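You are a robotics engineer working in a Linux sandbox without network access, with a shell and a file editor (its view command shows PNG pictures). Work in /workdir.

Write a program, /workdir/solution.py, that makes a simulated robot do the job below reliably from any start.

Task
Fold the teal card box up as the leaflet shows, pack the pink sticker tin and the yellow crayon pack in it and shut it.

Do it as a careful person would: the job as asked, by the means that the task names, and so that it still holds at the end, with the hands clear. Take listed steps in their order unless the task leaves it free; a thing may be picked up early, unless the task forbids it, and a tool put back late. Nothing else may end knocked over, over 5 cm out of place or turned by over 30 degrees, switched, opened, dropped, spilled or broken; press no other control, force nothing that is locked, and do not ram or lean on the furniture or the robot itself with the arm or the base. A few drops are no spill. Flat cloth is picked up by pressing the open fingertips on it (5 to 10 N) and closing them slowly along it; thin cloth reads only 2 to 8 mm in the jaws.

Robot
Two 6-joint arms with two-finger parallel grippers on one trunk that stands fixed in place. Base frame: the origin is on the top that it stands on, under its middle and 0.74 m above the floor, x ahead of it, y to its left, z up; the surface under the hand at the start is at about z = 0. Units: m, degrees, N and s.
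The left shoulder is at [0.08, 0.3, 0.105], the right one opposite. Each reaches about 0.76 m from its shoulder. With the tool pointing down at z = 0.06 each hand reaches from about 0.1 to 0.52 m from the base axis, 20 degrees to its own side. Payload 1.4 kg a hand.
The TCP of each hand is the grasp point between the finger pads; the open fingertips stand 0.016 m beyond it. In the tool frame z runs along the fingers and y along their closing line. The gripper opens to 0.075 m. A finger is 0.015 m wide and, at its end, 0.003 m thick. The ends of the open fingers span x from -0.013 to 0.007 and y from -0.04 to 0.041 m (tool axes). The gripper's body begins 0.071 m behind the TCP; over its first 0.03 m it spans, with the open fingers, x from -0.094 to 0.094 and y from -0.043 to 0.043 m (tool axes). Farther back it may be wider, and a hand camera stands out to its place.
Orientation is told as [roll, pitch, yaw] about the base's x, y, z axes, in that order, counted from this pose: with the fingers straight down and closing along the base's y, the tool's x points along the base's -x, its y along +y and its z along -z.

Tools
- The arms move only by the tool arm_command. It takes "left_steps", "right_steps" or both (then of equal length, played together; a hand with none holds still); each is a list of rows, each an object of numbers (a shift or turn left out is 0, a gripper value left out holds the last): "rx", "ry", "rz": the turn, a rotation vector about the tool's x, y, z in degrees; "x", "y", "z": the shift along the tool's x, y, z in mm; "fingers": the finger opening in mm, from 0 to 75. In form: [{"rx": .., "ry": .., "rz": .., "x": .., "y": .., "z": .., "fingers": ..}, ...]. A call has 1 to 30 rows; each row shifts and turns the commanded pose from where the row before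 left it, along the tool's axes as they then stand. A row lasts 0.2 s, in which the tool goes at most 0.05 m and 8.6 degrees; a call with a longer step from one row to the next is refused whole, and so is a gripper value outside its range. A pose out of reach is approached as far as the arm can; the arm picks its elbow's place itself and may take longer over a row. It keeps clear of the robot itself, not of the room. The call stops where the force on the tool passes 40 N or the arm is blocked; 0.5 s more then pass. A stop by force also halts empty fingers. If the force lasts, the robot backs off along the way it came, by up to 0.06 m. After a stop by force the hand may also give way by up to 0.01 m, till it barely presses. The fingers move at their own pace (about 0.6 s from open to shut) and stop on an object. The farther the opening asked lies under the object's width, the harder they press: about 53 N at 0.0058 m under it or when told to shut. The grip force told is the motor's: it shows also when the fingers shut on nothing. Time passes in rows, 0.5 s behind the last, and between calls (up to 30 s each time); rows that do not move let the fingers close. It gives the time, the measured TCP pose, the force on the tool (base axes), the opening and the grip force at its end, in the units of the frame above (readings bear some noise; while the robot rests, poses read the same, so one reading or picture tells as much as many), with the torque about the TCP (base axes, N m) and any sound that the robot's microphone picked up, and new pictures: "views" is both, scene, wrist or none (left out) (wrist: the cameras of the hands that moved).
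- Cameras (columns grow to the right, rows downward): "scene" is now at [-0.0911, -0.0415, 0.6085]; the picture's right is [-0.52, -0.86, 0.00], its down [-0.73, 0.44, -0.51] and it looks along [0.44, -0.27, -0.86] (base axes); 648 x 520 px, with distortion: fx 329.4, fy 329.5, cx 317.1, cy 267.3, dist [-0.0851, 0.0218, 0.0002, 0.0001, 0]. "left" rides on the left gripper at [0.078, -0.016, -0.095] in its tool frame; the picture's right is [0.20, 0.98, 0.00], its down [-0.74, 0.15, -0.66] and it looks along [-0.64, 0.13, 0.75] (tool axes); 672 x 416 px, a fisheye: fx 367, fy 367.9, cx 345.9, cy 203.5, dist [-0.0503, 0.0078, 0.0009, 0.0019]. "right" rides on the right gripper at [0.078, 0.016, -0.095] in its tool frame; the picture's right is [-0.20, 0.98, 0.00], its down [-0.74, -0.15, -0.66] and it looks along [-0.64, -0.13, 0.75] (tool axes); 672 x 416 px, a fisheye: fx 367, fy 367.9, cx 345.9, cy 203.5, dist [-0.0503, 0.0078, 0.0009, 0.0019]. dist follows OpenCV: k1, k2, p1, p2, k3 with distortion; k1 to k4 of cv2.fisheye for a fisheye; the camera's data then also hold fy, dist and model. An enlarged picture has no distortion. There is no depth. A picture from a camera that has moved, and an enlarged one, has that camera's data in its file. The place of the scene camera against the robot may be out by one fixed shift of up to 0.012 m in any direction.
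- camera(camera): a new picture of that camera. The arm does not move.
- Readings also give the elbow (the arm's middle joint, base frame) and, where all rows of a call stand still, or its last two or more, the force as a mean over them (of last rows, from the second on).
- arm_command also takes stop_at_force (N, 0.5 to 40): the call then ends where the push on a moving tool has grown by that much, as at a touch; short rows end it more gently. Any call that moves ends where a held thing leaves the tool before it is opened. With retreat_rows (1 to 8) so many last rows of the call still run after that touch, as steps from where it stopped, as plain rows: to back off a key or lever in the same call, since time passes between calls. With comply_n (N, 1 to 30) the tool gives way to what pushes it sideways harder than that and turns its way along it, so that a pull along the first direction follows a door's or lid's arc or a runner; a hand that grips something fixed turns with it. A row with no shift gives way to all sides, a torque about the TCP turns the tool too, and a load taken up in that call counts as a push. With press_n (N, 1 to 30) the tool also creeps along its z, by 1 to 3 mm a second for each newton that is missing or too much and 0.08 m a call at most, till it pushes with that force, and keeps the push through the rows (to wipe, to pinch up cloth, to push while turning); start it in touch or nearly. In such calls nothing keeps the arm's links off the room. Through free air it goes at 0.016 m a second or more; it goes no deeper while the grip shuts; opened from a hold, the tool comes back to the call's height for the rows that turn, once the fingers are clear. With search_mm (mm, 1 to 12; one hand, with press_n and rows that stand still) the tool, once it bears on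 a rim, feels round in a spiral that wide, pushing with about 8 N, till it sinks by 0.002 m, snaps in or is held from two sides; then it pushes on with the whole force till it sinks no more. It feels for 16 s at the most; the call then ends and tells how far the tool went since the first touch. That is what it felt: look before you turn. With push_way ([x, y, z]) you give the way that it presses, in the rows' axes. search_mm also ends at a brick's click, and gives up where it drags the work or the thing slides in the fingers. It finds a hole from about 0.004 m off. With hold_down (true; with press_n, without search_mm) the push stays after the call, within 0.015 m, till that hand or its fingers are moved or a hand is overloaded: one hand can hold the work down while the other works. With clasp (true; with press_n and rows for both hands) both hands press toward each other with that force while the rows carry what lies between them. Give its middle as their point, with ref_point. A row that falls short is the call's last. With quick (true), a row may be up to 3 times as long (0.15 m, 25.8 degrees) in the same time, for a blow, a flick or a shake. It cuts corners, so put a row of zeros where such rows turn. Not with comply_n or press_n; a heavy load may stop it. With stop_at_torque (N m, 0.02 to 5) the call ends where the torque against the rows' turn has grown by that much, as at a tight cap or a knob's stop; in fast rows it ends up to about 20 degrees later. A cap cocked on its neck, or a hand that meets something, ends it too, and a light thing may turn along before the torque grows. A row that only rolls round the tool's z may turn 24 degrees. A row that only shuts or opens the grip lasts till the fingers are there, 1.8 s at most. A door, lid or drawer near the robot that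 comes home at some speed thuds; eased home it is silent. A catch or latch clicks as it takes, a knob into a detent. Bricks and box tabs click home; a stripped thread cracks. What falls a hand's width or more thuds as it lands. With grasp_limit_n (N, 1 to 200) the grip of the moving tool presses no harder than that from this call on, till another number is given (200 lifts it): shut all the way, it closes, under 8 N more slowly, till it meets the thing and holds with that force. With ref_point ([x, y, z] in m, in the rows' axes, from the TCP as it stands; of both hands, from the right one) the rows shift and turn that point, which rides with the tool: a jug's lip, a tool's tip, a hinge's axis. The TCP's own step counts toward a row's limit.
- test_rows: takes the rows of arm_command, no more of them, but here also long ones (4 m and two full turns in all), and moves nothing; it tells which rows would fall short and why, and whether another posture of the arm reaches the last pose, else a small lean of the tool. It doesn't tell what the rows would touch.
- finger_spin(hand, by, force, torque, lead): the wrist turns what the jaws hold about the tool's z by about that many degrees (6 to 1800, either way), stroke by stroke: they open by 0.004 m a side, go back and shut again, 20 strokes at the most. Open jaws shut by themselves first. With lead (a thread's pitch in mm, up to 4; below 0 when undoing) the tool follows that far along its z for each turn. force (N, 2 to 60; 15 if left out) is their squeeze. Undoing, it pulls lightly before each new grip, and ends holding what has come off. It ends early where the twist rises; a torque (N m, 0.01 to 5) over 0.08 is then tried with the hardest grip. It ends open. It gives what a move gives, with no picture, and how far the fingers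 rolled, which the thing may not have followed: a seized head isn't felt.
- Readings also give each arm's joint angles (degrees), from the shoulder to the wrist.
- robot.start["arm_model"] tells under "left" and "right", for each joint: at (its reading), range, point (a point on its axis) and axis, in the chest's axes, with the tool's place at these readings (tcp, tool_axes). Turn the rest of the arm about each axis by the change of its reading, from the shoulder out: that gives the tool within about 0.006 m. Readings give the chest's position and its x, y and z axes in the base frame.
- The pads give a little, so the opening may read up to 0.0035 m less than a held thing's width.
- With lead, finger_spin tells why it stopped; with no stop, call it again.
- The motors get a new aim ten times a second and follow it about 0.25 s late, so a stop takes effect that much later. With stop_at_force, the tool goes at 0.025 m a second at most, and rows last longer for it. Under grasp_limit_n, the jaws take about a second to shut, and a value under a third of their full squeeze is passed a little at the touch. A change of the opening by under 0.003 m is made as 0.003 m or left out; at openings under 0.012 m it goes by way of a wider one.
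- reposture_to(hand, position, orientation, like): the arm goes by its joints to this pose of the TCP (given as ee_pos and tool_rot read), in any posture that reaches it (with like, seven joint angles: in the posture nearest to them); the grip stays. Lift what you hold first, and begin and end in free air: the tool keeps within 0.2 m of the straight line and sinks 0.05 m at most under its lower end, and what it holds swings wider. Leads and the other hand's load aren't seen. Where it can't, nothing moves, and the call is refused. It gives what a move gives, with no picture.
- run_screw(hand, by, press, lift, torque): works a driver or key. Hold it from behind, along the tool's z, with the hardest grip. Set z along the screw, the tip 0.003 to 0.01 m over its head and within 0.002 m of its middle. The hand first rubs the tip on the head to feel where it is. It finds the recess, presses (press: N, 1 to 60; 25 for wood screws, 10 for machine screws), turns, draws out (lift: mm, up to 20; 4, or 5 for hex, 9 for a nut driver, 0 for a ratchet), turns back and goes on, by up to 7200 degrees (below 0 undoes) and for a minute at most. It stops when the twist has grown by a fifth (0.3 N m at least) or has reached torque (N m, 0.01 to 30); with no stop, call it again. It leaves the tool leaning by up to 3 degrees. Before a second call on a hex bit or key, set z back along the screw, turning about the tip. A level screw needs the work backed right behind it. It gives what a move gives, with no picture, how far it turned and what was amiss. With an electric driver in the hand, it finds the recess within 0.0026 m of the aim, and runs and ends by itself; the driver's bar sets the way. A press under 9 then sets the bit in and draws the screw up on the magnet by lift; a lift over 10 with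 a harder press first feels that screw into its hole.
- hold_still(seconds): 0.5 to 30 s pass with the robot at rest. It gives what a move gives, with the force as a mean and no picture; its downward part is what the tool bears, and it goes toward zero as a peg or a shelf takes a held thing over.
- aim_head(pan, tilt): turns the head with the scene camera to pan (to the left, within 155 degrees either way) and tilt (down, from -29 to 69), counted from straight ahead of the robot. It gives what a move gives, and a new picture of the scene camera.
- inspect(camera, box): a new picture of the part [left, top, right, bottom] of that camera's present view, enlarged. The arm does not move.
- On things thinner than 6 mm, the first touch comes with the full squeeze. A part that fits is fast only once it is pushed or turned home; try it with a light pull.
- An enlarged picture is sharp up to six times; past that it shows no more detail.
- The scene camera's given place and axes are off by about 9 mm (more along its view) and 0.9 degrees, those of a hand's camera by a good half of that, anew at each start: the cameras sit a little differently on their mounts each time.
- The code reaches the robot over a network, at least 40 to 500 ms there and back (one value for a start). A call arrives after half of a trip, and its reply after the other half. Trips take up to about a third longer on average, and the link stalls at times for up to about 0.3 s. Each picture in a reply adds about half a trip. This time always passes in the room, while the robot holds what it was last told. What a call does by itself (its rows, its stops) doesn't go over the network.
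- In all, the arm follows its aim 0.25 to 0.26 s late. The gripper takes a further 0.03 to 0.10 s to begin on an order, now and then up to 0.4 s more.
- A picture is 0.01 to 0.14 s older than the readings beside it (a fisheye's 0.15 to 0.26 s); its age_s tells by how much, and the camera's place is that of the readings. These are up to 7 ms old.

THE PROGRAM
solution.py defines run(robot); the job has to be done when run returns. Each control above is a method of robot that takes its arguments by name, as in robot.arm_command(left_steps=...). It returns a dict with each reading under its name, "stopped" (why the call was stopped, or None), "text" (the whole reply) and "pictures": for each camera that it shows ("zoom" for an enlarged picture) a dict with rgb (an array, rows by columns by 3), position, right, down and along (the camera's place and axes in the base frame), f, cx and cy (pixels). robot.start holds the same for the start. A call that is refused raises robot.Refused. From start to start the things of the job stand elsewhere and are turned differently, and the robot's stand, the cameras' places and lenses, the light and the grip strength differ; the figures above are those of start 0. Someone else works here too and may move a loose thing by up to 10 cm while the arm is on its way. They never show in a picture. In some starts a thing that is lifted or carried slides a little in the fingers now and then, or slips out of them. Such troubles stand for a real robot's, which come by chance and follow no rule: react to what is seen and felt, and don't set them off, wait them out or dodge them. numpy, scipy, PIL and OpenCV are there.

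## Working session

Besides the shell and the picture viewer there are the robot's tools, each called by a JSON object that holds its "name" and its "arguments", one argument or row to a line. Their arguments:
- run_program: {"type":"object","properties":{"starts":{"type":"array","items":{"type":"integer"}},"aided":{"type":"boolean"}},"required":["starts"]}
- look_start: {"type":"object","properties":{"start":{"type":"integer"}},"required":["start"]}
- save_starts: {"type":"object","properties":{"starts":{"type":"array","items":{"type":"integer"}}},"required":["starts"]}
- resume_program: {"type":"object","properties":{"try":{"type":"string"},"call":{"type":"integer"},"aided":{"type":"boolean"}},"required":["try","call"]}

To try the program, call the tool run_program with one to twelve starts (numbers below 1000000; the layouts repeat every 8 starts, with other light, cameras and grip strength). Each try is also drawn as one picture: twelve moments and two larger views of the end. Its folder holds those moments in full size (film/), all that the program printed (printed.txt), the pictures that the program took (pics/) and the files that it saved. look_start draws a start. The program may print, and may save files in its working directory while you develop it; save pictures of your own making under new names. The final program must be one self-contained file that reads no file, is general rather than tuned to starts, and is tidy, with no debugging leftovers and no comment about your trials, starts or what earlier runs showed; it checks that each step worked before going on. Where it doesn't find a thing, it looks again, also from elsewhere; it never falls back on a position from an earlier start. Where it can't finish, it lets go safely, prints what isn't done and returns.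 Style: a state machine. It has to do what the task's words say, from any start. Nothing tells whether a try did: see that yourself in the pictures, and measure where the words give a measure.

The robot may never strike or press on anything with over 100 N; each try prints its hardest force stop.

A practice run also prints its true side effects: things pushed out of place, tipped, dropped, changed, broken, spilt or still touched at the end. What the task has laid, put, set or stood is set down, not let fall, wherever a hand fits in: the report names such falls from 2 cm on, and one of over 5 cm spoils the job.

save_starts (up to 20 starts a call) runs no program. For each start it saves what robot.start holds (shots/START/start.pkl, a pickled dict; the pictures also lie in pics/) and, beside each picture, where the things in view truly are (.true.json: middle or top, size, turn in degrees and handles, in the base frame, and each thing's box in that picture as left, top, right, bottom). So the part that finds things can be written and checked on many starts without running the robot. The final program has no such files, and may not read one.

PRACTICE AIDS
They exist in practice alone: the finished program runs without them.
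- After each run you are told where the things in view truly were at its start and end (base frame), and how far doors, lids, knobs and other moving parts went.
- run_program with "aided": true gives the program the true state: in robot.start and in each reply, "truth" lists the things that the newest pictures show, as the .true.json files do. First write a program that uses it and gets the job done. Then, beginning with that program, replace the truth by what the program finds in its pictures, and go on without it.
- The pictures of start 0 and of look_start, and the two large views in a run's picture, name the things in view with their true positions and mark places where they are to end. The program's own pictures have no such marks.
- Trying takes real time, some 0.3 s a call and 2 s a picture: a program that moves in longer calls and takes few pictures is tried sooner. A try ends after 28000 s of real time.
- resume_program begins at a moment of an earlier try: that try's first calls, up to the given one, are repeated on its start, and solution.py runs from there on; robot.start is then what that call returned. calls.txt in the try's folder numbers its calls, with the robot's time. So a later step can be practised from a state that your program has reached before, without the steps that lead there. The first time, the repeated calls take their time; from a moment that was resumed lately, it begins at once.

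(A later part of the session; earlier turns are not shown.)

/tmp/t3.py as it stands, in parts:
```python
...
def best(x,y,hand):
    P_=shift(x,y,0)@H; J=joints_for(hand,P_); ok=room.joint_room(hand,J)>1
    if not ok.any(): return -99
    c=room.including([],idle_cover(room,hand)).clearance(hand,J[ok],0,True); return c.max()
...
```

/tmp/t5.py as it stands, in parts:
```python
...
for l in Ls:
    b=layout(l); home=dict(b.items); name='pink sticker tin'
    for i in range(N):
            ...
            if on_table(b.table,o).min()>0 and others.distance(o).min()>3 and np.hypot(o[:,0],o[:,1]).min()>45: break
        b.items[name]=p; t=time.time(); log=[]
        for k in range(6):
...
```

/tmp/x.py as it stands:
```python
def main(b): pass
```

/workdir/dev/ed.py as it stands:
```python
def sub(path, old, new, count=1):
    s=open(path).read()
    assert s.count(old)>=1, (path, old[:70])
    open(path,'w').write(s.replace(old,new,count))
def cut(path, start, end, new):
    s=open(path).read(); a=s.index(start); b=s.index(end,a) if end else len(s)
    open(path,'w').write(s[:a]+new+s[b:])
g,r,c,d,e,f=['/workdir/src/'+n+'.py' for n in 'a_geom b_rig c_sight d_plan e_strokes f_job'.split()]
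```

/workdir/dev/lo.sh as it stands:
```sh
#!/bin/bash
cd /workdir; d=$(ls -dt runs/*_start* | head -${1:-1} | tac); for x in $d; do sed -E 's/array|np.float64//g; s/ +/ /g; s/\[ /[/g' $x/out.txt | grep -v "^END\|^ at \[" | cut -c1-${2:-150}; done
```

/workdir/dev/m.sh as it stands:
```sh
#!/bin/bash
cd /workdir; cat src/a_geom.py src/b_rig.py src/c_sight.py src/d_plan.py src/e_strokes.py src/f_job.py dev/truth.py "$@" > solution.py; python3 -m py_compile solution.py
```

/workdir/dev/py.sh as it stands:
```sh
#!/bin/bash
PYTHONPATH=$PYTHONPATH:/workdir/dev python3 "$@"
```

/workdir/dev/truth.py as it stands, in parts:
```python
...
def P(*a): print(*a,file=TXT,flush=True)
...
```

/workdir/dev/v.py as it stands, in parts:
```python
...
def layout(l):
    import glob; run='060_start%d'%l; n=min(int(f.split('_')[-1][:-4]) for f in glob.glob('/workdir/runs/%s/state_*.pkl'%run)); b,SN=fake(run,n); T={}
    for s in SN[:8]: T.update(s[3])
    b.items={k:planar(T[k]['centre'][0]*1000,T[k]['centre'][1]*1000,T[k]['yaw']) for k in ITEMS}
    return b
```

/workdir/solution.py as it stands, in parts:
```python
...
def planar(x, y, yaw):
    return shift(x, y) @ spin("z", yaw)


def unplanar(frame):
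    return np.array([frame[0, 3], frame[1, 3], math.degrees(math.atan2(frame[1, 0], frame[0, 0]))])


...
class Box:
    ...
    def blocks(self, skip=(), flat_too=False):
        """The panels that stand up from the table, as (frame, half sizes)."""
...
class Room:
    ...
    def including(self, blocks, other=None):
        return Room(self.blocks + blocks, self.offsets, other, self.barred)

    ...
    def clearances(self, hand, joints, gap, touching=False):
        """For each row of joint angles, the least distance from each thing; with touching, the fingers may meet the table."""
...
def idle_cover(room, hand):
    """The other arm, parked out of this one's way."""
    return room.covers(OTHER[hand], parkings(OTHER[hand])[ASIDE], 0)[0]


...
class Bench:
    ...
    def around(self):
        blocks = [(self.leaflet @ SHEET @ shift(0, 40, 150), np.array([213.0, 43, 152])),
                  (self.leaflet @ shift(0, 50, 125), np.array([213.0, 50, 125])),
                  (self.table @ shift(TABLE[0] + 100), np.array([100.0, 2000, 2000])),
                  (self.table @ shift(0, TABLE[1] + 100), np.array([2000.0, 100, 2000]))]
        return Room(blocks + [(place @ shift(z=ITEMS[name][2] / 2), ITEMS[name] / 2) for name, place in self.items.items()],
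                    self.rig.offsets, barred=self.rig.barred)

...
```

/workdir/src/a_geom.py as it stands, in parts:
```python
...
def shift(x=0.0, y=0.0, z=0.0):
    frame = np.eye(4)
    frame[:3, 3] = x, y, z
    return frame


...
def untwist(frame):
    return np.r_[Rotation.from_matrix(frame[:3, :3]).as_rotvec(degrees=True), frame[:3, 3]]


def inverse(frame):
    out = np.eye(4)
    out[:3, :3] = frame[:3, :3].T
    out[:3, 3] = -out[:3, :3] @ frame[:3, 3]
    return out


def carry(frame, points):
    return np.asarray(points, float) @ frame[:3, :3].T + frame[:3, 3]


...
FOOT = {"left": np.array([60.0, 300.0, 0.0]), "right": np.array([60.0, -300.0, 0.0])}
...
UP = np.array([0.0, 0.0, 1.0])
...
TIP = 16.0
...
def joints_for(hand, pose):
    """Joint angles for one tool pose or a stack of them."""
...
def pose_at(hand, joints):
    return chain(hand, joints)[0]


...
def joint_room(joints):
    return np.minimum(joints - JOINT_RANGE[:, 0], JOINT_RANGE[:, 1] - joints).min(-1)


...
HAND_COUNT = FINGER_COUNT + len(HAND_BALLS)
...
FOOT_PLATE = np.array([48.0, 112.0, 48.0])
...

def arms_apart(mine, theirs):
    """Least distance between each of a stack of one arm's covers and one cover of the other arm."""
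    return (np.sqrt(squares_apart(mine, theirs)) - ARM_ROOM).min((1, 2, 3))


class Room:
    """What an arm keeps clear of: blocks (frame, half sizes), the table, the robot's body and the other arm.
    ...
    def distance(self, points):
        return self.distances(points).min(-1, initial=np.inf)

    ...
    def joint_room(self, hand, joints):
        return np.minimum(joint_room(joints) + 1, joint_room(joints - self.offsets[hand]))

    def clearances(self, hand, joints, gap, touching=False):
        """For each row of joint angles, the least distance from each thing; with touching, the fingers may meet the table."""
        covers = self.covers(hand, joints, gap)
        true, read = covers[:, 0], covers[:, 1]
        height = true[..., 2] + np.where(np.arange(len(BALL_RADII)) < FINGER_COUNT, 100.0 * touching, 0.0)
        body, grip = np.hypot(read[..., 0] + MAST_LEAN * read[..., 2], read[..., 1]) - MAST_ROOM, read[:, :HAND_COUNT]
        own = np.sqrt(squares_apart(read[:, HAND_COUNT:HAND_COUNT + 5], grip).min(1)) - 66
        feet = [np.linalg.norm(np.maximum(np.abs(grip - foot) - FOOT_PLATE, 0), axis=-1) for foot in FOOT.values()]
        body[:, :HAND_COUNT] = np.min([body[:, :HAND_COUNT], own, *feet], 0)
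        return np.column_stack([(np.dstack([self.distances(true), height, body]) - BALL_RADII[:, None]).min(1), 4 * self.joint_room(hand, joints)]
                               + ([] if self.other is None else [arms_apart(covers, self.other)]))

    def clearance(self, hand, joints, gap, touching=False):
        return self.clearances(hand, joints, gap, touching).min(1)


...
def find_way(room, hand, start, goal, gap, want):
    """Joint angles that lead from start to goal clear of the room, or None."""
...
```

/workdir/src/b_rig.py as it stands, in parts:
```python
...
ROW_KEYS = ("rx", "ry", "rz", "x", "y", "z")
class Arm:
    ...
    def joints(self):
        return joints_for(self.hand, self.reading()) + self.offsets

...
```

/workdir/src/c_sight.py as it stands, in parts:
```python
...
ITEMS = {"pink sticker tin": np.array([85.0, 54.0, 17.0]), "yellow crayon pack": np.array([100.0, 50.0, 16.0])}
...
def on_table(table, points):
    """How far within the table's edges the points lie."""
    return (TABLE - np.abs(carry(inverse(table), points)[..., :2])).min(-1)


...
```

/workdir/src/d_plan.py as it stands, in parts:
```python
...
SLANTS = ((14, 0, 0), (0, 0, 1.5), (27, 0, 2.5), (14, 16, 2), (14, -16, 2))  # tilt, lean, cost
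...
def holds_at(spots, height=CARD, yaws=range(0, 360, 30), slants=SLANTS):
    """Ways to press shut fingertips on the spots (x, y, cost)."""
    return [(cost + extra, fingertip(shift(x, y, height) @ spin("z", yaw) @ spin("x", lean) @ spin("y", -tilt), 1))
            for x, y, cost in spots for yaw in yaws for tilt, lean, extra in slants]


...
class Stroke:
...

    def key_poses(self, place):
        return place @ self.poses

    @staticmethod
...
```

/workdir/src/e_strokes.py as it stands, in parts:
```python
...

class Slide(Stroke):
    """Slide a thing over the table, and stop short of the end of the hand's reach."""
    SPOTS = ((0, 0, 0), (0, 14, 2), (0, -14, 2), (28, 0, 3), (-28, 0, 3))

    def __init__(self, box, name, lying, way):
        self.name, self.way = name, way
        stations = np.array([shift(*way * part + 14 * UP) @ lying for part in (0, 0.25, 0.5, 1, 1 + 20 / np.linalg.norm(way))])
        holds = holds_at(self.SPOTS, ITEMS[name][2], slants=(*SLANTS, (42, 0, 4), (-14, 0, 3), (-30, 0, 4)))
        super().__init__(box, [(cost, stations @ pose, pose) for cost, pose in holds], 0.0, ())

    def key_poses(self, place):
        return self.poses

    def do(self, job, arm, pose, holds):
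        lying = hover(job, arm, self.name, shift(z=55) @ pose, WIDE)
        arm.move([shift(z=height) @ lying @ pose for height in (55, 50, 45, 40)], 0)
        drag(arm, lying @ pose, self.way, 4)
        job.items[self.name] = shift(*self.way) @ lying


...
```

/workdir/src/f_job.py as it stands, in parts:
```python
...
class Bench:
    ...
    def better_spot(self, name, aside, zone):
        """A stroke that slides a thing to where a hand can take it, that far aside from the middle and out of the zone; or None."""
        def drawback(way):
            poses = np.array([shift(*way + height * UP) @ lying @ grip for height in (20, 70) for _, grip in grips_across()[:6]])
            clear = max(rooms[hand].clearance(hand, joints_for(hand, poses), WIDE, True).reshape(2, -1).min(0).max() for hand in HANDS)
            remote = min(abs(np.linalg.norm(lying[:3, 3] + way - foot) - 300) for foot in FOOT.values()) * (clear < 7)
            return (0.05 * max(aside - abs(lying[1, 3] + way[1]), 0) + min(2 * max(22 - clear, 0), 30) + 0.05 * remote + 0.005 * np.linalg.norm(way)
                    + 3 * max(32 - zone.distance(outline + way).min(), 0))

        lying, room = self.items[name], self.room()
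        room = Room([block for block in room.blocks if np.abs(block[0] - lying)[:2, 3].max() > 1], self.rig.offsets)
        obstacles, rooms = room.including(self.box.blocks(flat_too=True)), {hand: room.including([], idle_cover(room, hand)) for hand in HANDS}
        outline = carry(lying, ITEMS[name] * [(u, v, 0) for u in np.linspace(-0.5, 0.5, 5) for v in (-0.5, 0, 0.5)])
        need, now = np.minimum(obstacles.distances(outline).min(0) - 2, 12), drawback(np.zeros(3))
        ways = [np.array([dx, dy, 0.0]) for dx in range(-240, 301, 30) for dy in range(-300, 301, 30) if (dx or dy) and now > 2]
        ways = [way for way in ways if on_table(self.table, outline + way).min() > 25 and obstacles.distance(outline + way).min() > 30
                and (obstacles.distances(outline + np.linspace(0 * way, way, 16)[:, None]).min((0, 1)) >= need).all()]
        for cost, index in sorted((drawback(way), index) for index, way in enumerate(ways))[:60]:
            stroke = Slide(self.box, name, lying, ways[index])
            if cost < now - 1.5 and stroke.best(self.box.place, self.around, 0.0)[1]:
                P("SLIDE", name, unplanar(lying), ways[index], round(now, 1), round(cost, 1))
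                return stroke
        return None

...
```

```bash
cd /workdir; cat dev/multi.py; cat > /tmp/probe.py <<'EOF'
def main(b):
    slants=[(t,l,abs(t)*0.02+abs(l)*0.03) for t in (-30,-14,0,14,27,42) for l in (-16,0,16)]
    HH=holds_at([(0,0,0)],17,range(0,360,20),slants); H=np.array([p for _,p in HH]); C=np.array([c for c,_ in HH])
    room=b.around; FOOT_PLATE[:]=[40,102,14]; first=True
    room=Room([],b.rig.offsets)
    for hand,pts in (('right',[(60,-175),(60,-190),(60,-205),(60,-220),(60,-240),(20,-200),(20,-225),(20,-250),(5,-230),(100,-200),(100,-230),(112,-230),(100,-400),(60,-405),(60,-380)]),('left',[(100,-200),(80,-210),(100,-230),(60,-190)])):
        arm=b.rig.arms[hand]
        for x,y in pts:
            Q=shift(x,y,0)@H; J=joints_for(hand,Q); J2=joints_for(hand,shift(z=80)@Q); ok=(room.joint_room(hand,J)>1)&(room.joint_room(hand,J2)>1)
            c=np.where(ok,np.minimum(room.clearance(hand,J,0,True),room.clearance(hand,J2,0,True)),-999); k=(np.minimum(c,8)-C).argmax()
            way=find_way(room,hand,arm.joints(),J2[k],0,3) or [arm.joints(),J2[k]]
            line=np.vstack([np.linspace(a,b_,18//(len(way)-1)+1)[1:] for a,b_ in zip(way,way[1:])])
            poses=[pose_at(hand,j) for j in line]+[shift(z=h)@Q[k] for h in range(70,-1,-10)]
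            poses=[pose_at(hand,joints_for(hand,p)-arm.offsets) for p in poses]
            rows=[dict(zip(ROW_KEYS,map(float,untwist(inverse(a)@p))))|{'fingers':0} for a,p in zip([arm.command]+poses,poses)]
            try: r=b.rig.robot.test_rows(**{hand+'_steps':rows}); t=r['text']
            except Exception as e: t=repr(e)
            FOOT_PLATE[:]=[48,112,48]; c0=room.clearance(hand,J[k][None],0,True); FOOT_PLATE[:]=[40,102,14]
            P(hand,x,y,'thin %.0f old %.0f'%(c[k],c0[0]),'hover row',len(line),'read tip',carry(poses[-1],[0,0,TIP]),re.sub(r'\s+',' ',t)[:260])
EOF
sed -n 1,3p runs/095_start65/calls.txt; ls runs/095_start65/state_*
```

```text
# multi.py RUN:N:state[:stop] ... : build solution.py that resumes any of these
import sys,base64,subprocess
out='CASES=[\n'
for a in sys.argv[1:]:
    run,n,st,*stop=a.split(':')
    t=[float(l.split()[1]) for l in open('/workdir/runs/%s/calls.txt'%run) if l.split() and l.split()[0]==n][0]
    out+='(%r,%r,%r,%r),\n'%(t,base64.b64encode(open('/workdir/runs/%s/state_%s.pkl'%(run,n),'rb').read()).decode(),st,stop[0] if stop else None)
out+=''']
_run=run
def run(robot):
    global STATE,main
    t,STATE,st,stop=min(CASES,key=lambda c:abs(c[0]-robot.start['time_s']))
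    P('CASE',t,robot.start['time_s'],st,stop)
    def main(b):
        if stop: setattr(b,stop,lambda:None)
        b.run(getattr(b,st))
    _run(robot)
'''
open('/tmp/x_multi.py','w').write(out)
subprocess.run(['/workdir/dev/m.sh','/tmp/x_multi.py'])
1 0.1 s camera
2 2.4 s aim_head
3 5.0 s aim_head
runs/095_start65/state_111.pkl
runs/095_start65/state_121.pkl
runs/095_start65/state_131.pkl
runs/095_start65/state_145.pkl
runs/095_start65/state_168.pkl
runs/095_start65/state_191.pkl
runs/095_start65/state_201.pkl
runs/095_start65/state_226.pkl
runs/095_start65/state_240.pkl
runs/095_start65/state_257.pkl
runs/095_start65/state_281.pkl
runs/095_start65/state_306.pkl
runs/095_start65/state_316.pkl
runs/095_start65/state_334.pkl
runs/095_start65/state_343.pkl
runs/095_start65/state_352.pkl
runs/095_start65/state_362.pkl
runs/095_start65/state_391.pkl
runs/095_start65/state_40.pkl
runs/095_start65/state_401.pkl
runs/095_start65/state_415.pkl
runs/095_start65/state_427.pkl
runs/095_start65/state_449.pkl
runs/095_start65/state_460.pkl
runs/095_start65/state_472.pkl
runs/095_start65/state_494.pkl
runs/095_start65/state_507.pkl
runs/095_start65/state_519.pkl
runs/095_start65/state_53.pkl
runs/095_start65/state_537.pkl
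runs/095_start65/state_547.pkl
runs/095_start65/state_565.pkl
runs/095_start65/state_583.pkl
runs/095_start65/state_593.pkl
runs/095_start65/state_605.pkl
runs/095_start65/state_607.pkl
runs/095_start65/state_609.pkl
runs/095_start65/state_611.pkl
runs/095_start65/state_613.pkl
runs/095_start65/state_615.pkl
runs/095_start65/state_617.pkl
runs/095_start65/state_619.pkl
runs/095_start65/state_621.pkl
runs/095_start65/state_623.pkl
runs/095_start65/state_625.pkl
runs/095_start65/state_63.pkl
runs/095_start65/state_77.pkl
runs/095_start65/state_89.pkl
```

```bash
cd /workdir; cat > dev/with.py <<'EOF'
# with.py RUN:N script : build solution.py with that state and the script's main
import sys,base64,subprocess
run,n=sys.argv[1].split(':')
open('/tmp/x_with.py','w').write('STATE=%r\n'%base64.b64encode(open('/workdir/runs/%s/state_%s.pkl'%(run,n),'rb').read()).decode()+open(sys.argv[2]).read())
subprocess.run(['/workdir/dev/m.sh','/tmp/x_with.py'])
EOF
python3 dev/with.py 095_start65:63 /tmp/probe.py
```

```text
(no output)
```

{"name": "resume_program", "arguments": {
  "try": "095_start65",
  "call": 63,
  "aided": true
}}

```text
start 65: the program ran to its end; ended at 177 s after 20 calls; force stops 0; side effects: none; picture: runs/096_start65/film.png
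truly, at the start (base frame, m): teal card box middle [0.189, 0.108, 0.002], turned 38.0 degrees; pink sticker tin middle [0.04, -0.155, 0.009], turned -18.0 degrees; teal card box inside top [0.188, 0.11, 0.003], turned 38.0 degrees; yellow crayon pack middle [0.303, -0.127, 0.008], turned 34.0 degrees; card box leaflet middle [0.497, 0.256, 0.133], turned -96.0 degrees; teal card box right side middle [0.284, 0.183, 0.002], turned to -0.0 degrees (shut 90.0, open 0.0); teal card box right back ear middle [0.217, 0.267, 0.002], turned to 0.0 degrees (shut 90.0, open 0.0); teal card box right front ear middle [0.35, 0.098, 0.002], turned to -0.0 degrees (shut 90.0, open 0.0); teal card box right lid wing middle [0.139, 0.349, 0.002], turned to 0.0 degrees (shut 90.0, open 0.0); teal card box inner wall middle [0.297, -0.029, 0.002], turned to -0.0 degrees (shut 90.0, open 0.0); teal card box back wall middle [0.12, 0.195, 0.002], turned to -0.0 degrees (shut 90.0, open 0.0); teal card box front wall middle [0.257, 0.021, 0.002], turned to -0.0 degrees (shut 90.0, open 0.0); teal card box wall top middle [0.277, -0.004, 0.002], turned to -0.0 degrees (shut 90.0, open 0.0); teal card box left front ear middle [0.161, -0.051, 0.002], turned to -0.0 degrees (shut 90.0, open 0.0); teal card box lid middle [0.055, 0.278, 0.002], turned to -0.0 degrees (shut 90.0, open 0.0); teal card box left side middle [0.094, 0.034, 0.002], turned to 0.0 degrees (shut 90.0, open 0.0)
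truly, at the end (base frame, m): teal card box middle [0.189, 0.108, 0.002], turned 38.0 degrees; pink sticker tin middle [0.018, -0.228, 0.009], turned -18.0 degrees; teal card box inside top [0.188, 0.11, 0.003], turned 38.0 degrees; yellow crayon pack middle [0.309, -0.34, 0.008], turned 34.0 degrees; teal card box right back ear middle [0.217, 0.267, 0.002], turned to 0.0 degrees (shut 90.0, open 0.0); teal card box right lid wing middle [0.139, 0.349, 0.002], turned to 0.0 degrees (shut 90.0, open 0.0); card box leaflet middle [0.497, 0.256, 0.133], turned -96.0 degrees; teal card box right side middle [0.284, 0.183, 0.002], turned to -0.0 degrees (shut 90.0, open 0.0); teal card box back wall middle [0.12, 0.195, 0.002], turned to -0.0 degrees (shut 90.0, open 0.0); teal card box lid middle [0.055, 0.278, 0.002], turned to -0.0 degrees (shut 90.0, open 0.0); teal card box lid flap middle [-0.007, 0.358, 0.002], turned to 0.0 degrees (shut 90.0, open 0.0); teal card box right front ear middle [0.35, 0.098, 0.002], turned to -0.0 degrees (shut 90.0, open 0.0); teal card box left front ear middle [0.161, -0.051, 0.002], turned to -0.0 degrees (shut 90.0, open 0.0); teal card box left lid wing middle [-0.033, 0.213, 0.002], turned to 0.0 degrees (shut 90.0, open 0.0); teal card box inner wall middle [0.297, -0.029, 0.002], turned to -0.0 degrees (shut 90.0, open 0.0); teal card box front wall middle [0.257, 0.021, 0.002], turned to -0.0 degrees (shut 90.0, open 0.0)
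truly, parts that move: teal card box right side turns from 90 (shut) to 0 (open) degrees: -0 at the start, -0 to -0 on the way, -0 at the end; teal card box right back ear turns from 90 (shut) to 0 (open) degrees: 0 at the start, 0 to 0 on the way, 0 at the end; teal card box right front ear turns from 90 (shut) to 0 (open) degrees: -0 at the start, -0 to -0 on the way, -0 at the end; teal card box right lid wing turns from 90 (shut) to 0 (open) degrees: 0 at the start, 0 to 0 on the way, 0 at the end; teal card box inner wall turns from 90 (shut) to 0 (open) degrees: -0 at the start, -0 to -0 on the way, -0 at the end; teal card box back wall turns from 90 (shut) to 0 (open) degrees: -0 at the start, -0 to -0 on the way, -0 at the end; teal card box front wall turns from 90 (shut) to 0 (open) degrees: -0 at the start, -0 to -0 on the way, -0 at the end; teal card box wall top turns from 90 (shut) to 0 (open) degrees: -0 at the start, -0 to -0 on the way, -0 at the end
```

```bash
cd /workdir; dev/lo.sh 1 330
```

```text
right 60 -175 thin 14 old 2 hover row 18 read tip [53.4 -180.8 19.3] every row is in reach
right 60 -190 thin 5 old -9 hover row 18 read tip [53.2 -195.6 19.3] right hand would fall short: row 23, 24, 25, 26 (row 23: the arm would meet the robot's body; short by 0.01 m and 0.0 degrees; no clear posture reaches the last pose from here)
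right 60 -205 thin -7 old -9 hover row 18 read tip [56.8 -213.5 17.6] right hand would fall short: row 23, 24, 25, 26 (row 23: the arm would meet the robot's body; short by 0.01 m and 0.0 degrees; no clear posture reaches the last pose from here)
right 60 -220 thin -26 old -26 hover row 18 read tip [58.4 -228.9 17.1] right hand would fall short: row 18, 23, 24, 25, 26 (row 18: the arm would meet the robot's body; short by 0.003 m and 2.0 degrees; no clear posture reaches the last pose from here)
right 60 -240 thin -62 old -62 hover row 18 read tip [55.8 -247.5 14.8] right hand would fall short: row 16, 17, 18, 19, 20, 21, 22, 23, 24, 25, 26 (row 16: the arm would meet the robot's body; short by 0.011 m and 4.0 degrees; no clear posture reaches the last pose from here)
right 20 -200 thin 4 old -9 hover row 18 read tip [20. -209.2 17.7] right hand would fall short: row 23, 24, 25, 26 (row 23: the arm would meet the robot's body; short by 0.01 m and 0.0 degrees; no clear posture reaches the last pose from here)
right 20 -225 thin -16 old -16 hover row 18 read tip [22.1 -233.8 17.3] right hand would fall short: row 23, 24, 25, 26 (row 23: the arm would meet the robot's body; short by 0.01 m and 0.0 degrees; no clear posture reaches the last pose from here)
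right 20 -250 thin -55 old -55 hover row 18 read tip [21.1 -259. 16.8] right hand would fall short: row 17, 18, 19, 20, 21, 22, 23, 24, 25, 26 (row 17: the arm would meet the robot's body; short by 0.016 m and 8.0 degrees; no clear posture reaches the last pose from here)
right 5 -230 thin -11 old -11 hover row 18 read tip [2.8 -238.5 19.2] right hand would fall short: row 26 (row 26: the arm would meet the robot's body; short by 0.006 m and 0.0 degrees; no clear posture reaches the last pose from here; it does with the tool turned by [-3.0, -14.0, 4.0] degrees about the base axes)
right 100 -200 thin 5 old -9 hover row 18 read tip [91.6 -202.7 19.3] right hand would fall short: row 23, 24, 25, 26 (row 23: the arm would meet the robot's body; short by 0.01 m and 0.0 degrees; no clear posture reaches the last pose from here)
right 100 -230 thin -35 old -35 hover row 18 read tip [91.4 -232.9 17. ] right hand would fall short: row 19, 20, 21, 22, 23, 24, 25, 26 (row 19: the arm would meet the robot's body; short by 0.008 m and 0.0 degrees; no clear posture reaches the last pose from here)
right 112 -230 thin -17 old -17 hover row 18 read tip [103.3 -229.7 19.2] right hand would fall short: row 23, 24, 25, 26 (row 23: the arm would meet the robot's body; short by 0.009 m and 0.0 degrees; no clear posture reaches the last pose from here)
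right 100 -400 thin 4 old -9 hover row 18 read tip [100. -390.8 17.7] right hand would fall short: row 23, 24, 25, 26 (row 23: the arm would meet the robot's body; short by 0.01 m and 0.0 degrees; no clear posture reaches the last pose from here; it does with the tool turned by [14.0, -3.0, -4.0] degrees about the base axes)
right 60 -405 thin 3 old -9 hover row 18 read tip [63.3 -396.4 17.6] right hand would fall short: row 23, 24, 25, 26 (row 23: the arm would meet the robot's body; short by 0.01 m and 0.0 degrees; no clear posture reaches the last pose from here)
right 60 -380 thin -26 old -26 hover row 18 read tip [61.6 -371.1 17.1] right hand would fall short: row 18, 23, 24, 25, 26 (row 18: the arm would meet the robot's body; short by 0.004 m and 2.0 degrees; no clear posture reaches the last pose from here)
left 100 -200 thin 7 old -9 hover row 18 read tip [92.6 -193.4 19.6] left hand would fall short: row 24, 25, 26 (row 24: the arm would meet the robot's body; short by 0.01 m and 0.0 degrees; no clear posture reaches the last pose from here)
left 80 -210 thin 6 old -9 hover row 18 read tip [72.4 -204.5 21.1] left hand would fall short: row 20, 21, 22, 23, 24, 25, 26 (row 20: the arm would meet the other arm; short by 0.004 m and 0.0 degrees; no clear posture reaches the last pose from here)
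left 100 -230 thin 5 old -9 hover row 18 read tip [91.5 -224.3 19.6] left hand would fall short: row 23, 24, 25, 26 (row 23: the arm would meet the robot's body; short by 0.01 m and 0.0 degrees; no clear posture reaches the last pose from here)
left 60 -190 thin 13 old -1 hover row 18 read tip [53.1 -182.4 18.5] left hand would fall short: row 24, 25, 26 (row 24: the arm would meet the robot's body; short by 0.01 m and 0.0 degrees; no clear posture reaches the last pose from here)
```

```bash
cd /workdir; PYTHONPATH=dev python3 - <<'EOF'
from ed import *
sub(g,'''def arms_apart(mine, theirs):''','''def from_feet(points):
    """How far the points lie from the blocks that the robot guards round its arms' feet."""
    return np.min([np.linalg.norm(np.maximum(np.abs(points - foot) - FOOT_PLATE, 0), axis=-1) for foot in FOOT.values()], 0)


def arms_apart(mine, theirs):''')
sub(g,'''        feet = [np.linalg.norm(np.maximum(np.abs(grip - foot) - FOOT_PLATE, 0), axis=-1) for foot in FOOT.values()]
        body[:, :HAND_COUNT] = np.min([body[:, :HAND_COUNT], own, *feet], 0)
''','''        body[:, :HAND_COUNT] = np.min([body[:, :HAND_COUNT], own, from_feet(grip)], 0)
''')
cut(e,'class Slide(Stroke):','    def key_poses(self, place):\n        return self.poses\n','''class Slide(Stroke):
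    """Slide a thing over the table: by its middle, or by an end or a corner if it lies against an arm's foot."""

    def __init__(self, box, name, lying, way):
        self.name, self.way = name, way
        stations = np.array([shift(*way * part + 14 * UP) @ lying for part in (0, 0.12, 0.25, 0.5, 1, 1 + 20 / np.linalg.norm(way))])
        stations[0] = lying
        inner = np.array([(0, 0, 0), (0, 14, 2), (0, -14, 2), (28, 0, 3), (-28, 0, 3)])
        outer = np.array([(u, v, 6) for u in (-1, 0, 1) for v in (-1, 0, 1) if u or v]) * [*ITEMS[name][:2] / 2 - 8, 1]
        spots = np.vstack([inner, outer])
        room = np.min([from_feet(carry(station, spots * [1, 1, 0])) for station in stations], 0)
        spots[:, 2] += np.maximum(20 - room, 0) * 0.6 + 100 * (room < 4)
        holds = holds_at(spots[np.argsort(spots[:, 2])[:5]] * [1, 1, 0.5], ITEMS[name][2], slants=(*SLANTS, (42, 0, 4), (-14, 0, 3), (-30, 0, 4)))
        super().__init__(box, [(cost, stations @ pose, pose) for cost, pose in holds], 0.0, ())

''')
sub(f,'for index, way in enumerate(ways))[:60]:\n            stroke = Slide(self.box, name, lying, ways[index])\n            if cost < now - 1.5 and stroke.best(self.box.place, self.around, 0.0)[1]:',
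 'for index, way in enumerate(ways)):\n            if cost < now - 1.5 and (stroke := Slide(self.box, name, lying, ways[index])).best(self.box.place, self.around, least)[1]:')
sub(f,'''        need, now = np.minimum''','''        least = -15.0 if from_feet(lying[:3, 3]) < 25 else 0.0
        need, now = np.minimum''')
EOF
dev/m.sh /tmp/x.py
python3 - <<'EOF'
t=open('/tmp/t5.py').read()
t=t.replace("b=layout(l); home=dict(b.items); name='pink sticker tin'","""b=layout(l); name='pink sticker tin'
    for k in range(4):
        st=b.better_spot('yellow crayon pack',360,Room([],None))
        if st: b.items[st.name]=shift(*st.way)@b.items[st.name]
    home=dict(b.items)""").replace("        b.items[name]=p; t=","        if from_feet(p[:3,3])>45 and np.hypot(*p[:2,3])>120: print('skip'); continue\n        b.items[name]=p; t=")
open('/tmp/t5.py','w').write(t)
EOF
(dev/py.sh /tmp/t5.py 1 1,2,0 16 > /tmp/o1.txt 2>&1 & dev/py.sh /tmp/t5.py 1 3,4,5,6 12 > /tmp/o2.txt 2>&1; wait); cat /tmp/o1.txt /tmp/o2.txt | grep -v skip; cat /tmp/o1.txt /tmp/o2.txt | wc -l
```

```text
1 [ 105. -177.  -20.] [] -> [ 105. -177.] -13 3s BAD
1 [  74. -220.  -17.] [] -> [  74. -220.] -56 3s BAD
1 [ 59. -91. -13.] [] -> [ 59. -91.] 18 1s 
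1 [ 25. -80.  -8.] [] -> [ 25. -80.] -4 2s BAD
1 [ 125. -176.  -17.] [] -> [ 125. -176.] -5 3s BAD
1 [ 30. -94.  -9.] [] -> [ 30. -94.] 7 2s 
1 [  54. -236.  -10.] [] -> [  54. -236.] -59 3s BAD
1 [  55. -217.  -12.] [] -> [  55. -217.] -52 3s BAD
1 [  61. -100.  -11.] [] -> [  61. -100.] 27 1s 
1 [ 101. -227.  -19.] [] -> [ 101. -227.] -53 3s BAD
1 [  32. -100.  -15.] [] -> [  32. -100.] 17 1s 
1 [  23. -246.  -22.] [] -> [  23. -246.] -56 2s BAD
2 [  95. -152.   13.] [] -> [  95. -152.] 6 1s 
2 [  81. -191.   14.] [] -> [  81. -191.] -9 2s BAD
2 [  65. -157.   18.] [] -> [  65. -157.] -3 1s BAD
2 [  14. -166.    9.] [] -> [  14. -166.] 2 2s BAD
2 [  24. -190.   10.] [] -> [  24. -190.] -14 2s BAD
2 [  93. -169.   17.] [] -> [  93. -169.] 2 1s BAD
2 [  17. -165.    9.] [] -> [  17. -165.] -1 2s BAD
2 [  42. -189.   19.] [] -> [  42. -189.] -9 2s BAD
2 [   8. -179.    3.] [] -> [   8. -179.] 10 1s 
2 [  46. -185.    4.] [] -> [  46. -185.] -18 2s BAD
2 [  72. -157.   16.] [] -> [  72. -157.] -3 1s BAD
2 [  76. -168.   20.] [] -> [  76. -168.] -7 1s BAD
2 [  36. -182.    5.] [] -> [  36. -182.] -11 2s BAD
2 [  94. -174.   13.] [] -> [  94. -174.] -0 1s BAD
2 [  49. -185.   13.] [] -> [  49. -185.] -9 2s BAD
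0 [ 123. -446.   -8.] [] -> [ 123. -446.] 16 1s 
0 [  65. -452.    4.] [] -> [  65. -452.] -8 1s BAD
0 [  94. -438.   -2.] [] -> [  94. -438.] -9 1s BAD
3 [ 124. -190.   29.] [] -> [ 124. -190.] 4 0s 
3 [  93. -233.   32.] [] -> [  93. -233.] -30 0s BAD
3 [ 16. -89.  27.] [] -> [ 16. -89.] -4 0s BAD
3 [ 144. -189.   32.] [] -> [ 144. -189.] 1 0s BAD
3 [  73. -249.   39.] [] -> [  73. -249.] -48 0s BAD
3 [  74. -230.   37.] [] -> [  74. -230.] -39 0s BAD
3 [  42. -259.   27.] [] -> [  42. -259.] -61 0s BAD
3 [ 119. -182.   31.] [] -> [ 119. -182.] 10 0s 
3 [ 117. -213.   33.] [] -> [ 117. -213.] -18 0s BAD
4 [ 118. -218.    1.] [] -> [ 118. -218.] -16 3s BAD
4 [ 128. -242.    2.] [] -> [ 128. -242.] -21 3s BAD
4 [ 121. -217.    1.] [] -> [ 121. -217.] -13 2s BAD
5 [  91. -415.  -23.] [] -> [  91. -415.] -12 1s BAD
5 [  70. -389.  -24.] [] -> [  70. -389.] -36 1s BAD
5 [  72. -361.  -14.] [] -> [  72. -361.] -57 1s BAD
5 [ 109. -456.  -12.] [] -> [ 109. -456.] 1 1s BAD
6 [ 111. -371.   21.] [] -> [ 111. -371.] -42 4s BAD
6 [ 101. -415.   30.] [] -> [ 101. -415.] -12 4s BAD
6 [ 100. -380.   32.] [] -> [ 100. -380.] -41 4s BAD
6 [  96. -456.   39.] [] -> [  96. -456.] 13 3s 
96
```

```bash
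cd /workdir; PYTHONPATH=dev python3 - <<'EOF'
from ed import *
sub(e,'        stations[0] = lying\n','')
EOF
dev/m.sh /tmp/x.py; (dev/py.sh /tmp/t5.py 1 1,2,0 16 > /tmp/o1.txt 2>&1 & dev/py.sh /tmp/t5.py 1 3,4,5,6 12 > /tmp/o2.txt 2>&1; wait); cat /tmp/o1.txt /tmp/o2.txt | grep -v skip; cat /tmp/o1.txt /tmp/o2.txt | wc -l
```

```text
1 [ 105. -177.  -20.] ['r120,-90'] -> [ 225. -267.] 26 0s 
1 [  74. -220.  -17.] [] -> [  74. -220.] -56 2s BAD
1 [ 59. -91. -13.] ['r180,-180'] -> [ 239. -271.] 26 0s 
1 [ 25. -80.  -8.] ['r210,-180'] -> [ 235. -260.] 24 0s 
1 [ 125. -176.  -17.] ['r300,-120', 'r30,-60'] -> [ 455. -356.] 63 1s 
1 [ 30. -94.  -9.] ['r210,-150', 'r300,-90'] -> [ 540. -334.] 33 1s 
1 [  54. -236.  -10.] [] -> [  54. -236.] -59 3s BAD
1 [  55. -217.  -12.] [] -> [  55. -217.] -52 3s BAD
1 [  61. -100.  -11.] ['r180,-150', 'r240,-60', 'r0,-60'] -> [ 481. -370.] 63 1s 
1 [ 101. -227.  -19.] ['l120,-30'] -> [ 221. -257.] 28 1s 
1 [  32. -100.  -15.] ['r210,-180'] -> [ 242. -280.] 26 0s 
1 [  23. -246.  -22.] [] -> [  23. -246.] -56 2s BAD
2 [  95. -152.   13.] ['r300,-180'] -> [ 395. -332.] 63 0s 
2 [  81. -191.   14.] ['r300,-120', 'r0,-60'] -> [ 381. -371.] 63 1s 
2 [  65. -157.   18.] ['r300,-150', 'r30,-60'] -> [ 395. -367.] 63 1s 
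2 [  14. -166.    9.] ['r240,-120', 'r270,-60'] -> [ 524. -346.] 60 1s 
2 [  24. -190.   10.] ['r240,-90', 'r240,-90'] -> [ 504. -370.] 63 1s 
2 [  93. -169.   17.] ['r270,-150', 'r30,-60'] -> [ 393. -379.] 63 1s 
2 [  17. -165.    9.] ['r240,-120', 'r240,-60'] -> [ 497. -345.] 63 1s 
2 [  42. -189.   19.] ['r240,-90', 'r210,-90'] -> [ 492. -369.] 63 1s 
2 [   8. -179.    3.] ['r240,-90', 'r210,-90'] -> [ 458. -359.] 63 1s 
2 [  46. -185.    4.] ['r210,-90', 'r240,-90'] -> [ 496. -365.] 63 1s 
2 [  72. -157.   16.] ['r300,-150', 'r30,-60'] -> [ 402. -367.] 63 1s 
2 [  76. -168.   20.] ['r300,-150', 'r30,-60'] -> [ 406. -378.] 63 1s 
2 [  36. -182.    5.] ['r210,-90', 'r240,-90'] -> [ 486. -362.] 63 1s 
2 [  94. -174.   13.] ['r300,-150'] -> [ 394. -324.] 63 0s 
2 [  49. -185.   13.] ['r210,-90', 'r240,-90'] -> [ 499. -365.] 63 1s 
0 [ 123. -446.   -8.] ['r-30,-60'] -> [  93. -506.] 38 0s 
0 [  65. -452.    4.] ['r0,-60'] -> [  65. -512.] 45 0s 
0 [  94. -438.   -2.] ['r0,-60'] -> [  94. -498.] 30 0s 
3 [ 124. -190.   29.] ['r240,-60', 'r60,-90'] -> [ 424. -340.] 63 0s 
3 [  93. -233.   32.] ['l150,30', 'r270,-120'] -> [ 513. -323.] 54 1s 
3 [ 16. -89.  27.] [] -> [ 16. -89.] -4 0s BAD
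3 [ 144. -189.   32.] ['r240,-60', 'r30,-90'] -> [ 414. -339.] 63 0s 
3 [  73. -249.   39.] [] -> [  73. -249.] -48 2s BAD
3 [  74. -230.   37.] [] -> [  74. -230.] -39 2s BAD
3 [ 120. -240.   30.] ['l150,0'] -> [ 270. -240.] 26 1s 
3 [  42. -259.   27.] [] -> [  42. -259.] -61 2s BAD
3 [ 119. -182.   31.] ['r300,-90', 'r0,-60'] -> [ 419. -332.] 63 1s 
4 [ 118. -218.    1.] ['r150,-30'] -> [ 268. -248.] 37 0s 
4 [ 128. -242.    2.] ['l120,0'] -> [ 248. -242.] 28 1s 
4 [ 121. -217.    1.] ['r120,-30'] -> [ 241. -247.] 24 1s 
5 [  91. -415.  -23.] ['r0,-90'] -> [  91. -505.] 42 0s 
5 [  70. -389.  -24.] [] -> [  70. -389.] -36 1s BAD
5 [  72. -361.  -14.] [] -> [  72. -361.] -57 1s BAD
5 [ 109. -456.  -12.] ['r-30,-60'] -> [  79. -516.] 46 0s 
6 [ 111. -371.   21.] ['r-30,-120'] -> [  81. -491.] 36 0s 
6 [ 101. -415.   30.] ['r0,-60'] -> [ 101. -475.] 26 0s 
6 [ 100. -380.   32.] ['r60,-60'] -> [ 160. -440.] 28 0s 
6 [  96. -456.   39.] ['r0,-30'] -> [  96. -486.] 41 0s 
96
```

```bash
cd /workdir; PYTHONPATH=dev python3 - <<'EOF'
from ed import *
sub(f,'''                    + 3 * max(32 - zone.distance(outline + way).min(), 0))''','''                    + 3 * max(32 - zone.distance(outline + way).min(), 0) + 0.5 * max(25 - from_feet(outline + way).mean(), 0))''')
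sub(f,'''        ways = [way for way in ways if on_table(self.table, outline + way).min() > 25 and''','''        ways = [way for way in ways if on_table(self.table, outline + way).min() > brink and''')
sub(f,'''        least = -15.0 if from_feet(lying[:3, 3]) < 25 else 0.0
''','''        least, brink = -15.0 if from_feet(lying[:3, 3]) < 25 else 0.0, min(on_table(self.table, outline).min() - 4, 25)
''')
EOF
dev/m.sh /tmp/x.py; (dev/py.sh /tmp/t5.py 1 1,2,0 16 > /tmp/o1.txt 2>&1 & dev/py.sh /tmp/t5.py 1 3,4,5,6 12 > /tmp/o2.txt 2>&1; wait); cat /tmp/o1.txt /tmp/o2.txt | grep -E 'BAD|-2[2-9]..*\] .. ->|16. -89|23. -246'; grep -h "item\b" runs/0[89]*/out.txt | sed -E 's/array|np.float64//g' | awk 'NR<3'; grep -c "has been moved\|not under" runs/09[05]*/printed.txt | grep -v ':0'
```

```text
1 [  74. -220.  -17.] [] -> [  74. -220.] -56 3s BAD
1 [  54. -236.  -10.] [] -> [  54. -236.] -59 3s BAD
1 [  55. -217.  -12.] [] -> [  55. -217.] -52 4s BAD
1 [  23. -246.  -22.] [] -> [  23. -246.] -56 3s BAD
3 [ 16. -89.  27.] [] -> [ 16. -89.] -4 0s BAD
3 [  73. -249.   39.] [] -> [  73. -249.] -48 2s BAD
3 [  74. -230.   37.] [] -> [  74. -230.] -39 3s BAD
3 [  42. -259.   27.] [] -> [  42. -259.] -61 3s BAD
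5 [  70. -389.  -24.] [] -> [  70. -389.] -36 1s BAD
5 [  72. -361.  -14.] [] -> [  72. -361.] -57 1s BAD
   item (([  77.6, -512.1,  179.4]), (0.037361802162313607)) [  82.7 -513.7    0. ] [0.079, -0.51, 0.009] -1.0
   item (([ 236.9, -495.6,  158.6]), (0.11542529777437192)) [ 236.1 -494.6  159.5] [0.233, -0.492, 0.008] -22.0
runs/095_start57/printed.txt:3
runs/095_start65/printed.txt:1
```

```bash
cd /workdir; cat > /tmp/t6.py <<'EOF'
from v import *
import solution as S
S.P=lambda *a:None
name='pink sticker tin'
for l,p in ((1,(23,-246,-22)),(1,(28,-249,-18)),(1,(18,-228,-18)),(3,(16,-89,27)),(5,(70,-389,-24))):
    b=layout(l); b.items={name:planar(*p)}; print(l,p,unplanar(b.table),on_table(b.table,carry(b.items[name],ITEMS[name]*[(u,v,0) for u in(-.5,.5) for v in(-.5,.5)])))
    for way in ((0,60),(0,90),(-30,60),(30,90),(0,-60),(0,-90)):
        st=Slide(b.box,name,b.items[name],np.array([*way,0.]))
        r=st.best(b.box.place,b.around,-300); 
        if r[1]:
            J=joints_for(r[1],st.poses[r[2]]); c=b.around.including(b.box.blocks(),idle_cover(b.around,r[1])).clearances(r[1],J,0,True)
            print('  ',way,'%.0f'%r[0],r[1],'cost',st.costs[r[2]],carry(st.poses[r[2]][0],[0,0,TIP]),c.min(0)[4:])
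        else: print('  ',way,None)
    st=b.better_spot(name,360,Room([],None)); print(st and st.way)
EOF
dev/py.sh /tmp/t6.py
```

```text
1 (23, -246, -22) [319.3 200.    0.3] [ 12.   32.5  90.7 111.1]
   (0, 60) -73 right cost 5.0 [  -9.  -233.1   31. ] [ 13.1  63.   -6.1  37.5 271.2]
   (0, 90) -108 left cost 8.83890468770445 [  -1.9 -215.5   31. ] [ 12.7  41.3 -11.7 180.1 -12.9]
   (-30, 60) -73 right cost 5.0 [  -9.  -233.1   31. ] [ 13.1  63.   -6.1  37.5 289.6]
   (30, 90) -103 right cost 11.08890468770445 [  -1.9 -215.5   31. ] [ 13.3  55.4 -11.2  60.  188.6]
   (0, -60) -193 right cost 8.83890468770445 [  -1.9 -215.5   31. ] [ 13.3  55.4 -31.3  20.3 293.2]
   (0, -90) -250 left cost 8.83890468770445 [  -1.9 -215.5   31. ] [ 12.7  41.3 -43.6  69.7 -42.1]
None
1 (28, -249, -18) [319.3 200.    0.3] [ 17.7  34.7  98.4 115.4]
   (0, 60) -106 left cost 9.71796192428236 [   1.1 -220.3   31. ] [ 12.7  41.3  -2.1 188.5 -12.1]
   (0, 90) -106 left cost 9.71796192428236 [   1.1 -220.3   31. ] [ 12.7  41.3 -10.  188.3 -12.1]
   (-30, 60) -107 right cost 5.956565056345164 [  -4.8 -238.3   31. ] [ 13.1  63.  -13.2  36.3 296.5]
   (30, 90) -130 left cost 10.695168188407962 [ -10.7 -256.4   31. ] [ 12.7  41.3 -17.2 195.6 -16.8]
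   (0, -60) -213 right cost 9.71796192428236 [   1.1 -220.3   31. ] [ 13.3  55.4 -35.5  54.4 253.7]
   (0, -90) -254 right cost 7.0 [ -10.7 -256.4   31. ] [ 13.3  55.4 -44.9  14.4 411.4]
None
1 (18, -228, -18) [319.3 200.    0.3] [  7.8  24.8  88.5 105.5]
   (0, 60) -45 right cost 5.0 [ -20.7 -235.4   31. ] [ 13.1  63.    0.   37.5 281.4]
   (0, 90) -74 right cost 4.5 [  -8.9 -199.3   31. ] [ 14.   63.   -6.4  29.4 255.7]
   (-30, 60) 2 right cost 5.0 [  -8.9 -199.3   31. ] [ 13.1  63.    5.9  49.3 286.6]
   (30, 90) -79 left cost 7.7979619242823635 [  -8.9 -199.3   31. ] [ 12.7  41.3  -6.7 179.3   8.9]
   (0, -60) -153 right cost 7.0 [ -14.8 -217.3   31. ] [ 13.3  55.4 -23.   54.4 256.2]
   (0, -90) -222 right cost 7.0 [ -20.7 -235.4   31. ] [ 13.3  55.4 -38.1  20.6 275.6]
[ 0. 30.  0.]
3 (16, -89, 27) [309.3 212.5   1.9] [ 29.6   6.7 106.6  83.7]
   (0, 60) -166 right cost 2.0 [ 16. -89.  31.] [ 13.1  63.  -26.9 104.9 153.1]
   (0, 90) -200 right cost 1.5 [ 40.9 -76.3  31. ] [ 13.9  63.  -34.4 126.  107. ]
   (-30, 60) -189 right cost 3.0 [ 16. -89.  31.] [ 13.9  63.  -31.8  94.8 223.4]
   (30, 90) -88 right cost 2.0 [ 16. -89.  31.] [ 13.1  63.  -10.   82.1 153.7]
   (0, -60) 6 right cost 3.0 [ 40.9 -76.3  31. ] [ 14.   63.    6.6  93.  197. ]
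   (0, -90) -58 right cost 4.5 [-23.4 -87.7  31. ] [ 14.   63.   -2.9  11.4 264. ]
[ 180. -240.    0.]
5 (70, -389, -24) [ 327.8 -102.3    0.3] [ 51.   73.2 128.5 150.7]
   (0, 60) None
   (0, 90) None
   (-30, 60) None
   (30, 90) -264 right cost 59.5 [  95.6 -400.4   31. ] [ 13.1  63.  -35.8  16.6 363.2]
   (0, -60) -60 right cost 10.483066635602649 [  93.8 -420.4   31. ] [ 13.3  55.4  -2.   34.  497.5]
   (0, -90) -60 right cost 10.483066635602649 [  93.8 -420.4   31. ] [ 13.3  55.4  -2.   21.7 497.5]
None
```

```bash
cd /workdir; cat > /tmp/t7.py <<'EOF'
from v import *
import solution as S
b=layout(1); b.items={}
room=b.around
slants=[(t,l,0) for t in (-45,-30,-14,0,14,27,42,55) for l in (-30,-16,0,16,30)]
Y=range(0,360,15)
HH=holds_at([(0,0,0)],31,Y,slants); H=np.array([p for _,p in HH]); lab=[(y,t,l) for y in Y for t,l,_ in slants]
for x,y in ((-9,-233),(-5,-238),(-2,-215),(0,-250),(94,-420),(20,-182),(116,-230)):
    c=np.full(len(H),99.)
    for dx,dy in ((0,0),(0,25),(0,50)) if x<10 else ((0,0),(0,-30)) if y<-400 else ((0,0),(0,30)) if x<100 else ((0,0),(40,0)):
        J=joints_for('right',shift(x+dx,y+dy,0)@H); c=np.minimum(c,room.including([],idle_cover(room,'right')).clearance('right',J,0,True))
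    print(x,y,' '.join('%s:%.0f'%(str(lab[k]).replace(' ',''),c[k]) for k in np.argsort(-c)[:9]))
EOF
dev/py.sh /tmp/t7.py
```

```text
-9 -233 (120,-30,-30):15 (90,-14,-30):15 (195,-14,30):15 (105,-14,-30):14 (105,-30,-30):14 (195,0,30):12 (210,0,30):12 (180,-14,30):12 (75,0,-30):12
-5 -238 (105,-30,-30):12 (120,-30,-30):11 (90,-14,-30):11 (195,-14,30):11 (105,-14,-30):10 (180,-14,30):8 (180,-30,30):7 (30,27,-30):7 (60,0,-30):7
-2 -215 (165,-30,30):10 (180,-30,30):9 (30,27,-30):9 (180,-14,30):9 (120,-30,-30):9 (45,14,-30):8 (75,0,-30):8 (195,-14,30):8 (45,27,-30):8
0 -250 (120,-45,-30):8 (105,-30,-30):7 (120,-30,-30):6 (105,-45,-30):3 (90,-14,-30):2 (105,-14,-30):2 (195,-14,30):2 (120,-45,-16):1 (180,-30,30):0
94 -420 (195,-45,-30):3 (210,-45,-30):3 (210,-45,-16):2 (195,-45,-16):2 (225,-45,-16):2 (240,-45,-16):2 (240,-45,0):2 (225,-45,0):2 (255,-45,0):2
20 -182 (15,-45,-30):1 (30,-45,-16):0 (45,-45,-16):-0 (15,-45,-16):-0 (60,-45,-16):-0 (60,-45,0):-0 (45,-45,0):-0 (30,-45,0):-1 (180,55,30):-1
116 -230 (315,-45,-30):2 (330,-45,-30):2 (345,-45,-30):2 (330,-45,-16):1 (345,-45,-16):1 (0,-45,-30):1 (0,-45,-16):1 (345,-45,0):1 (315,-30,-30):-0
```

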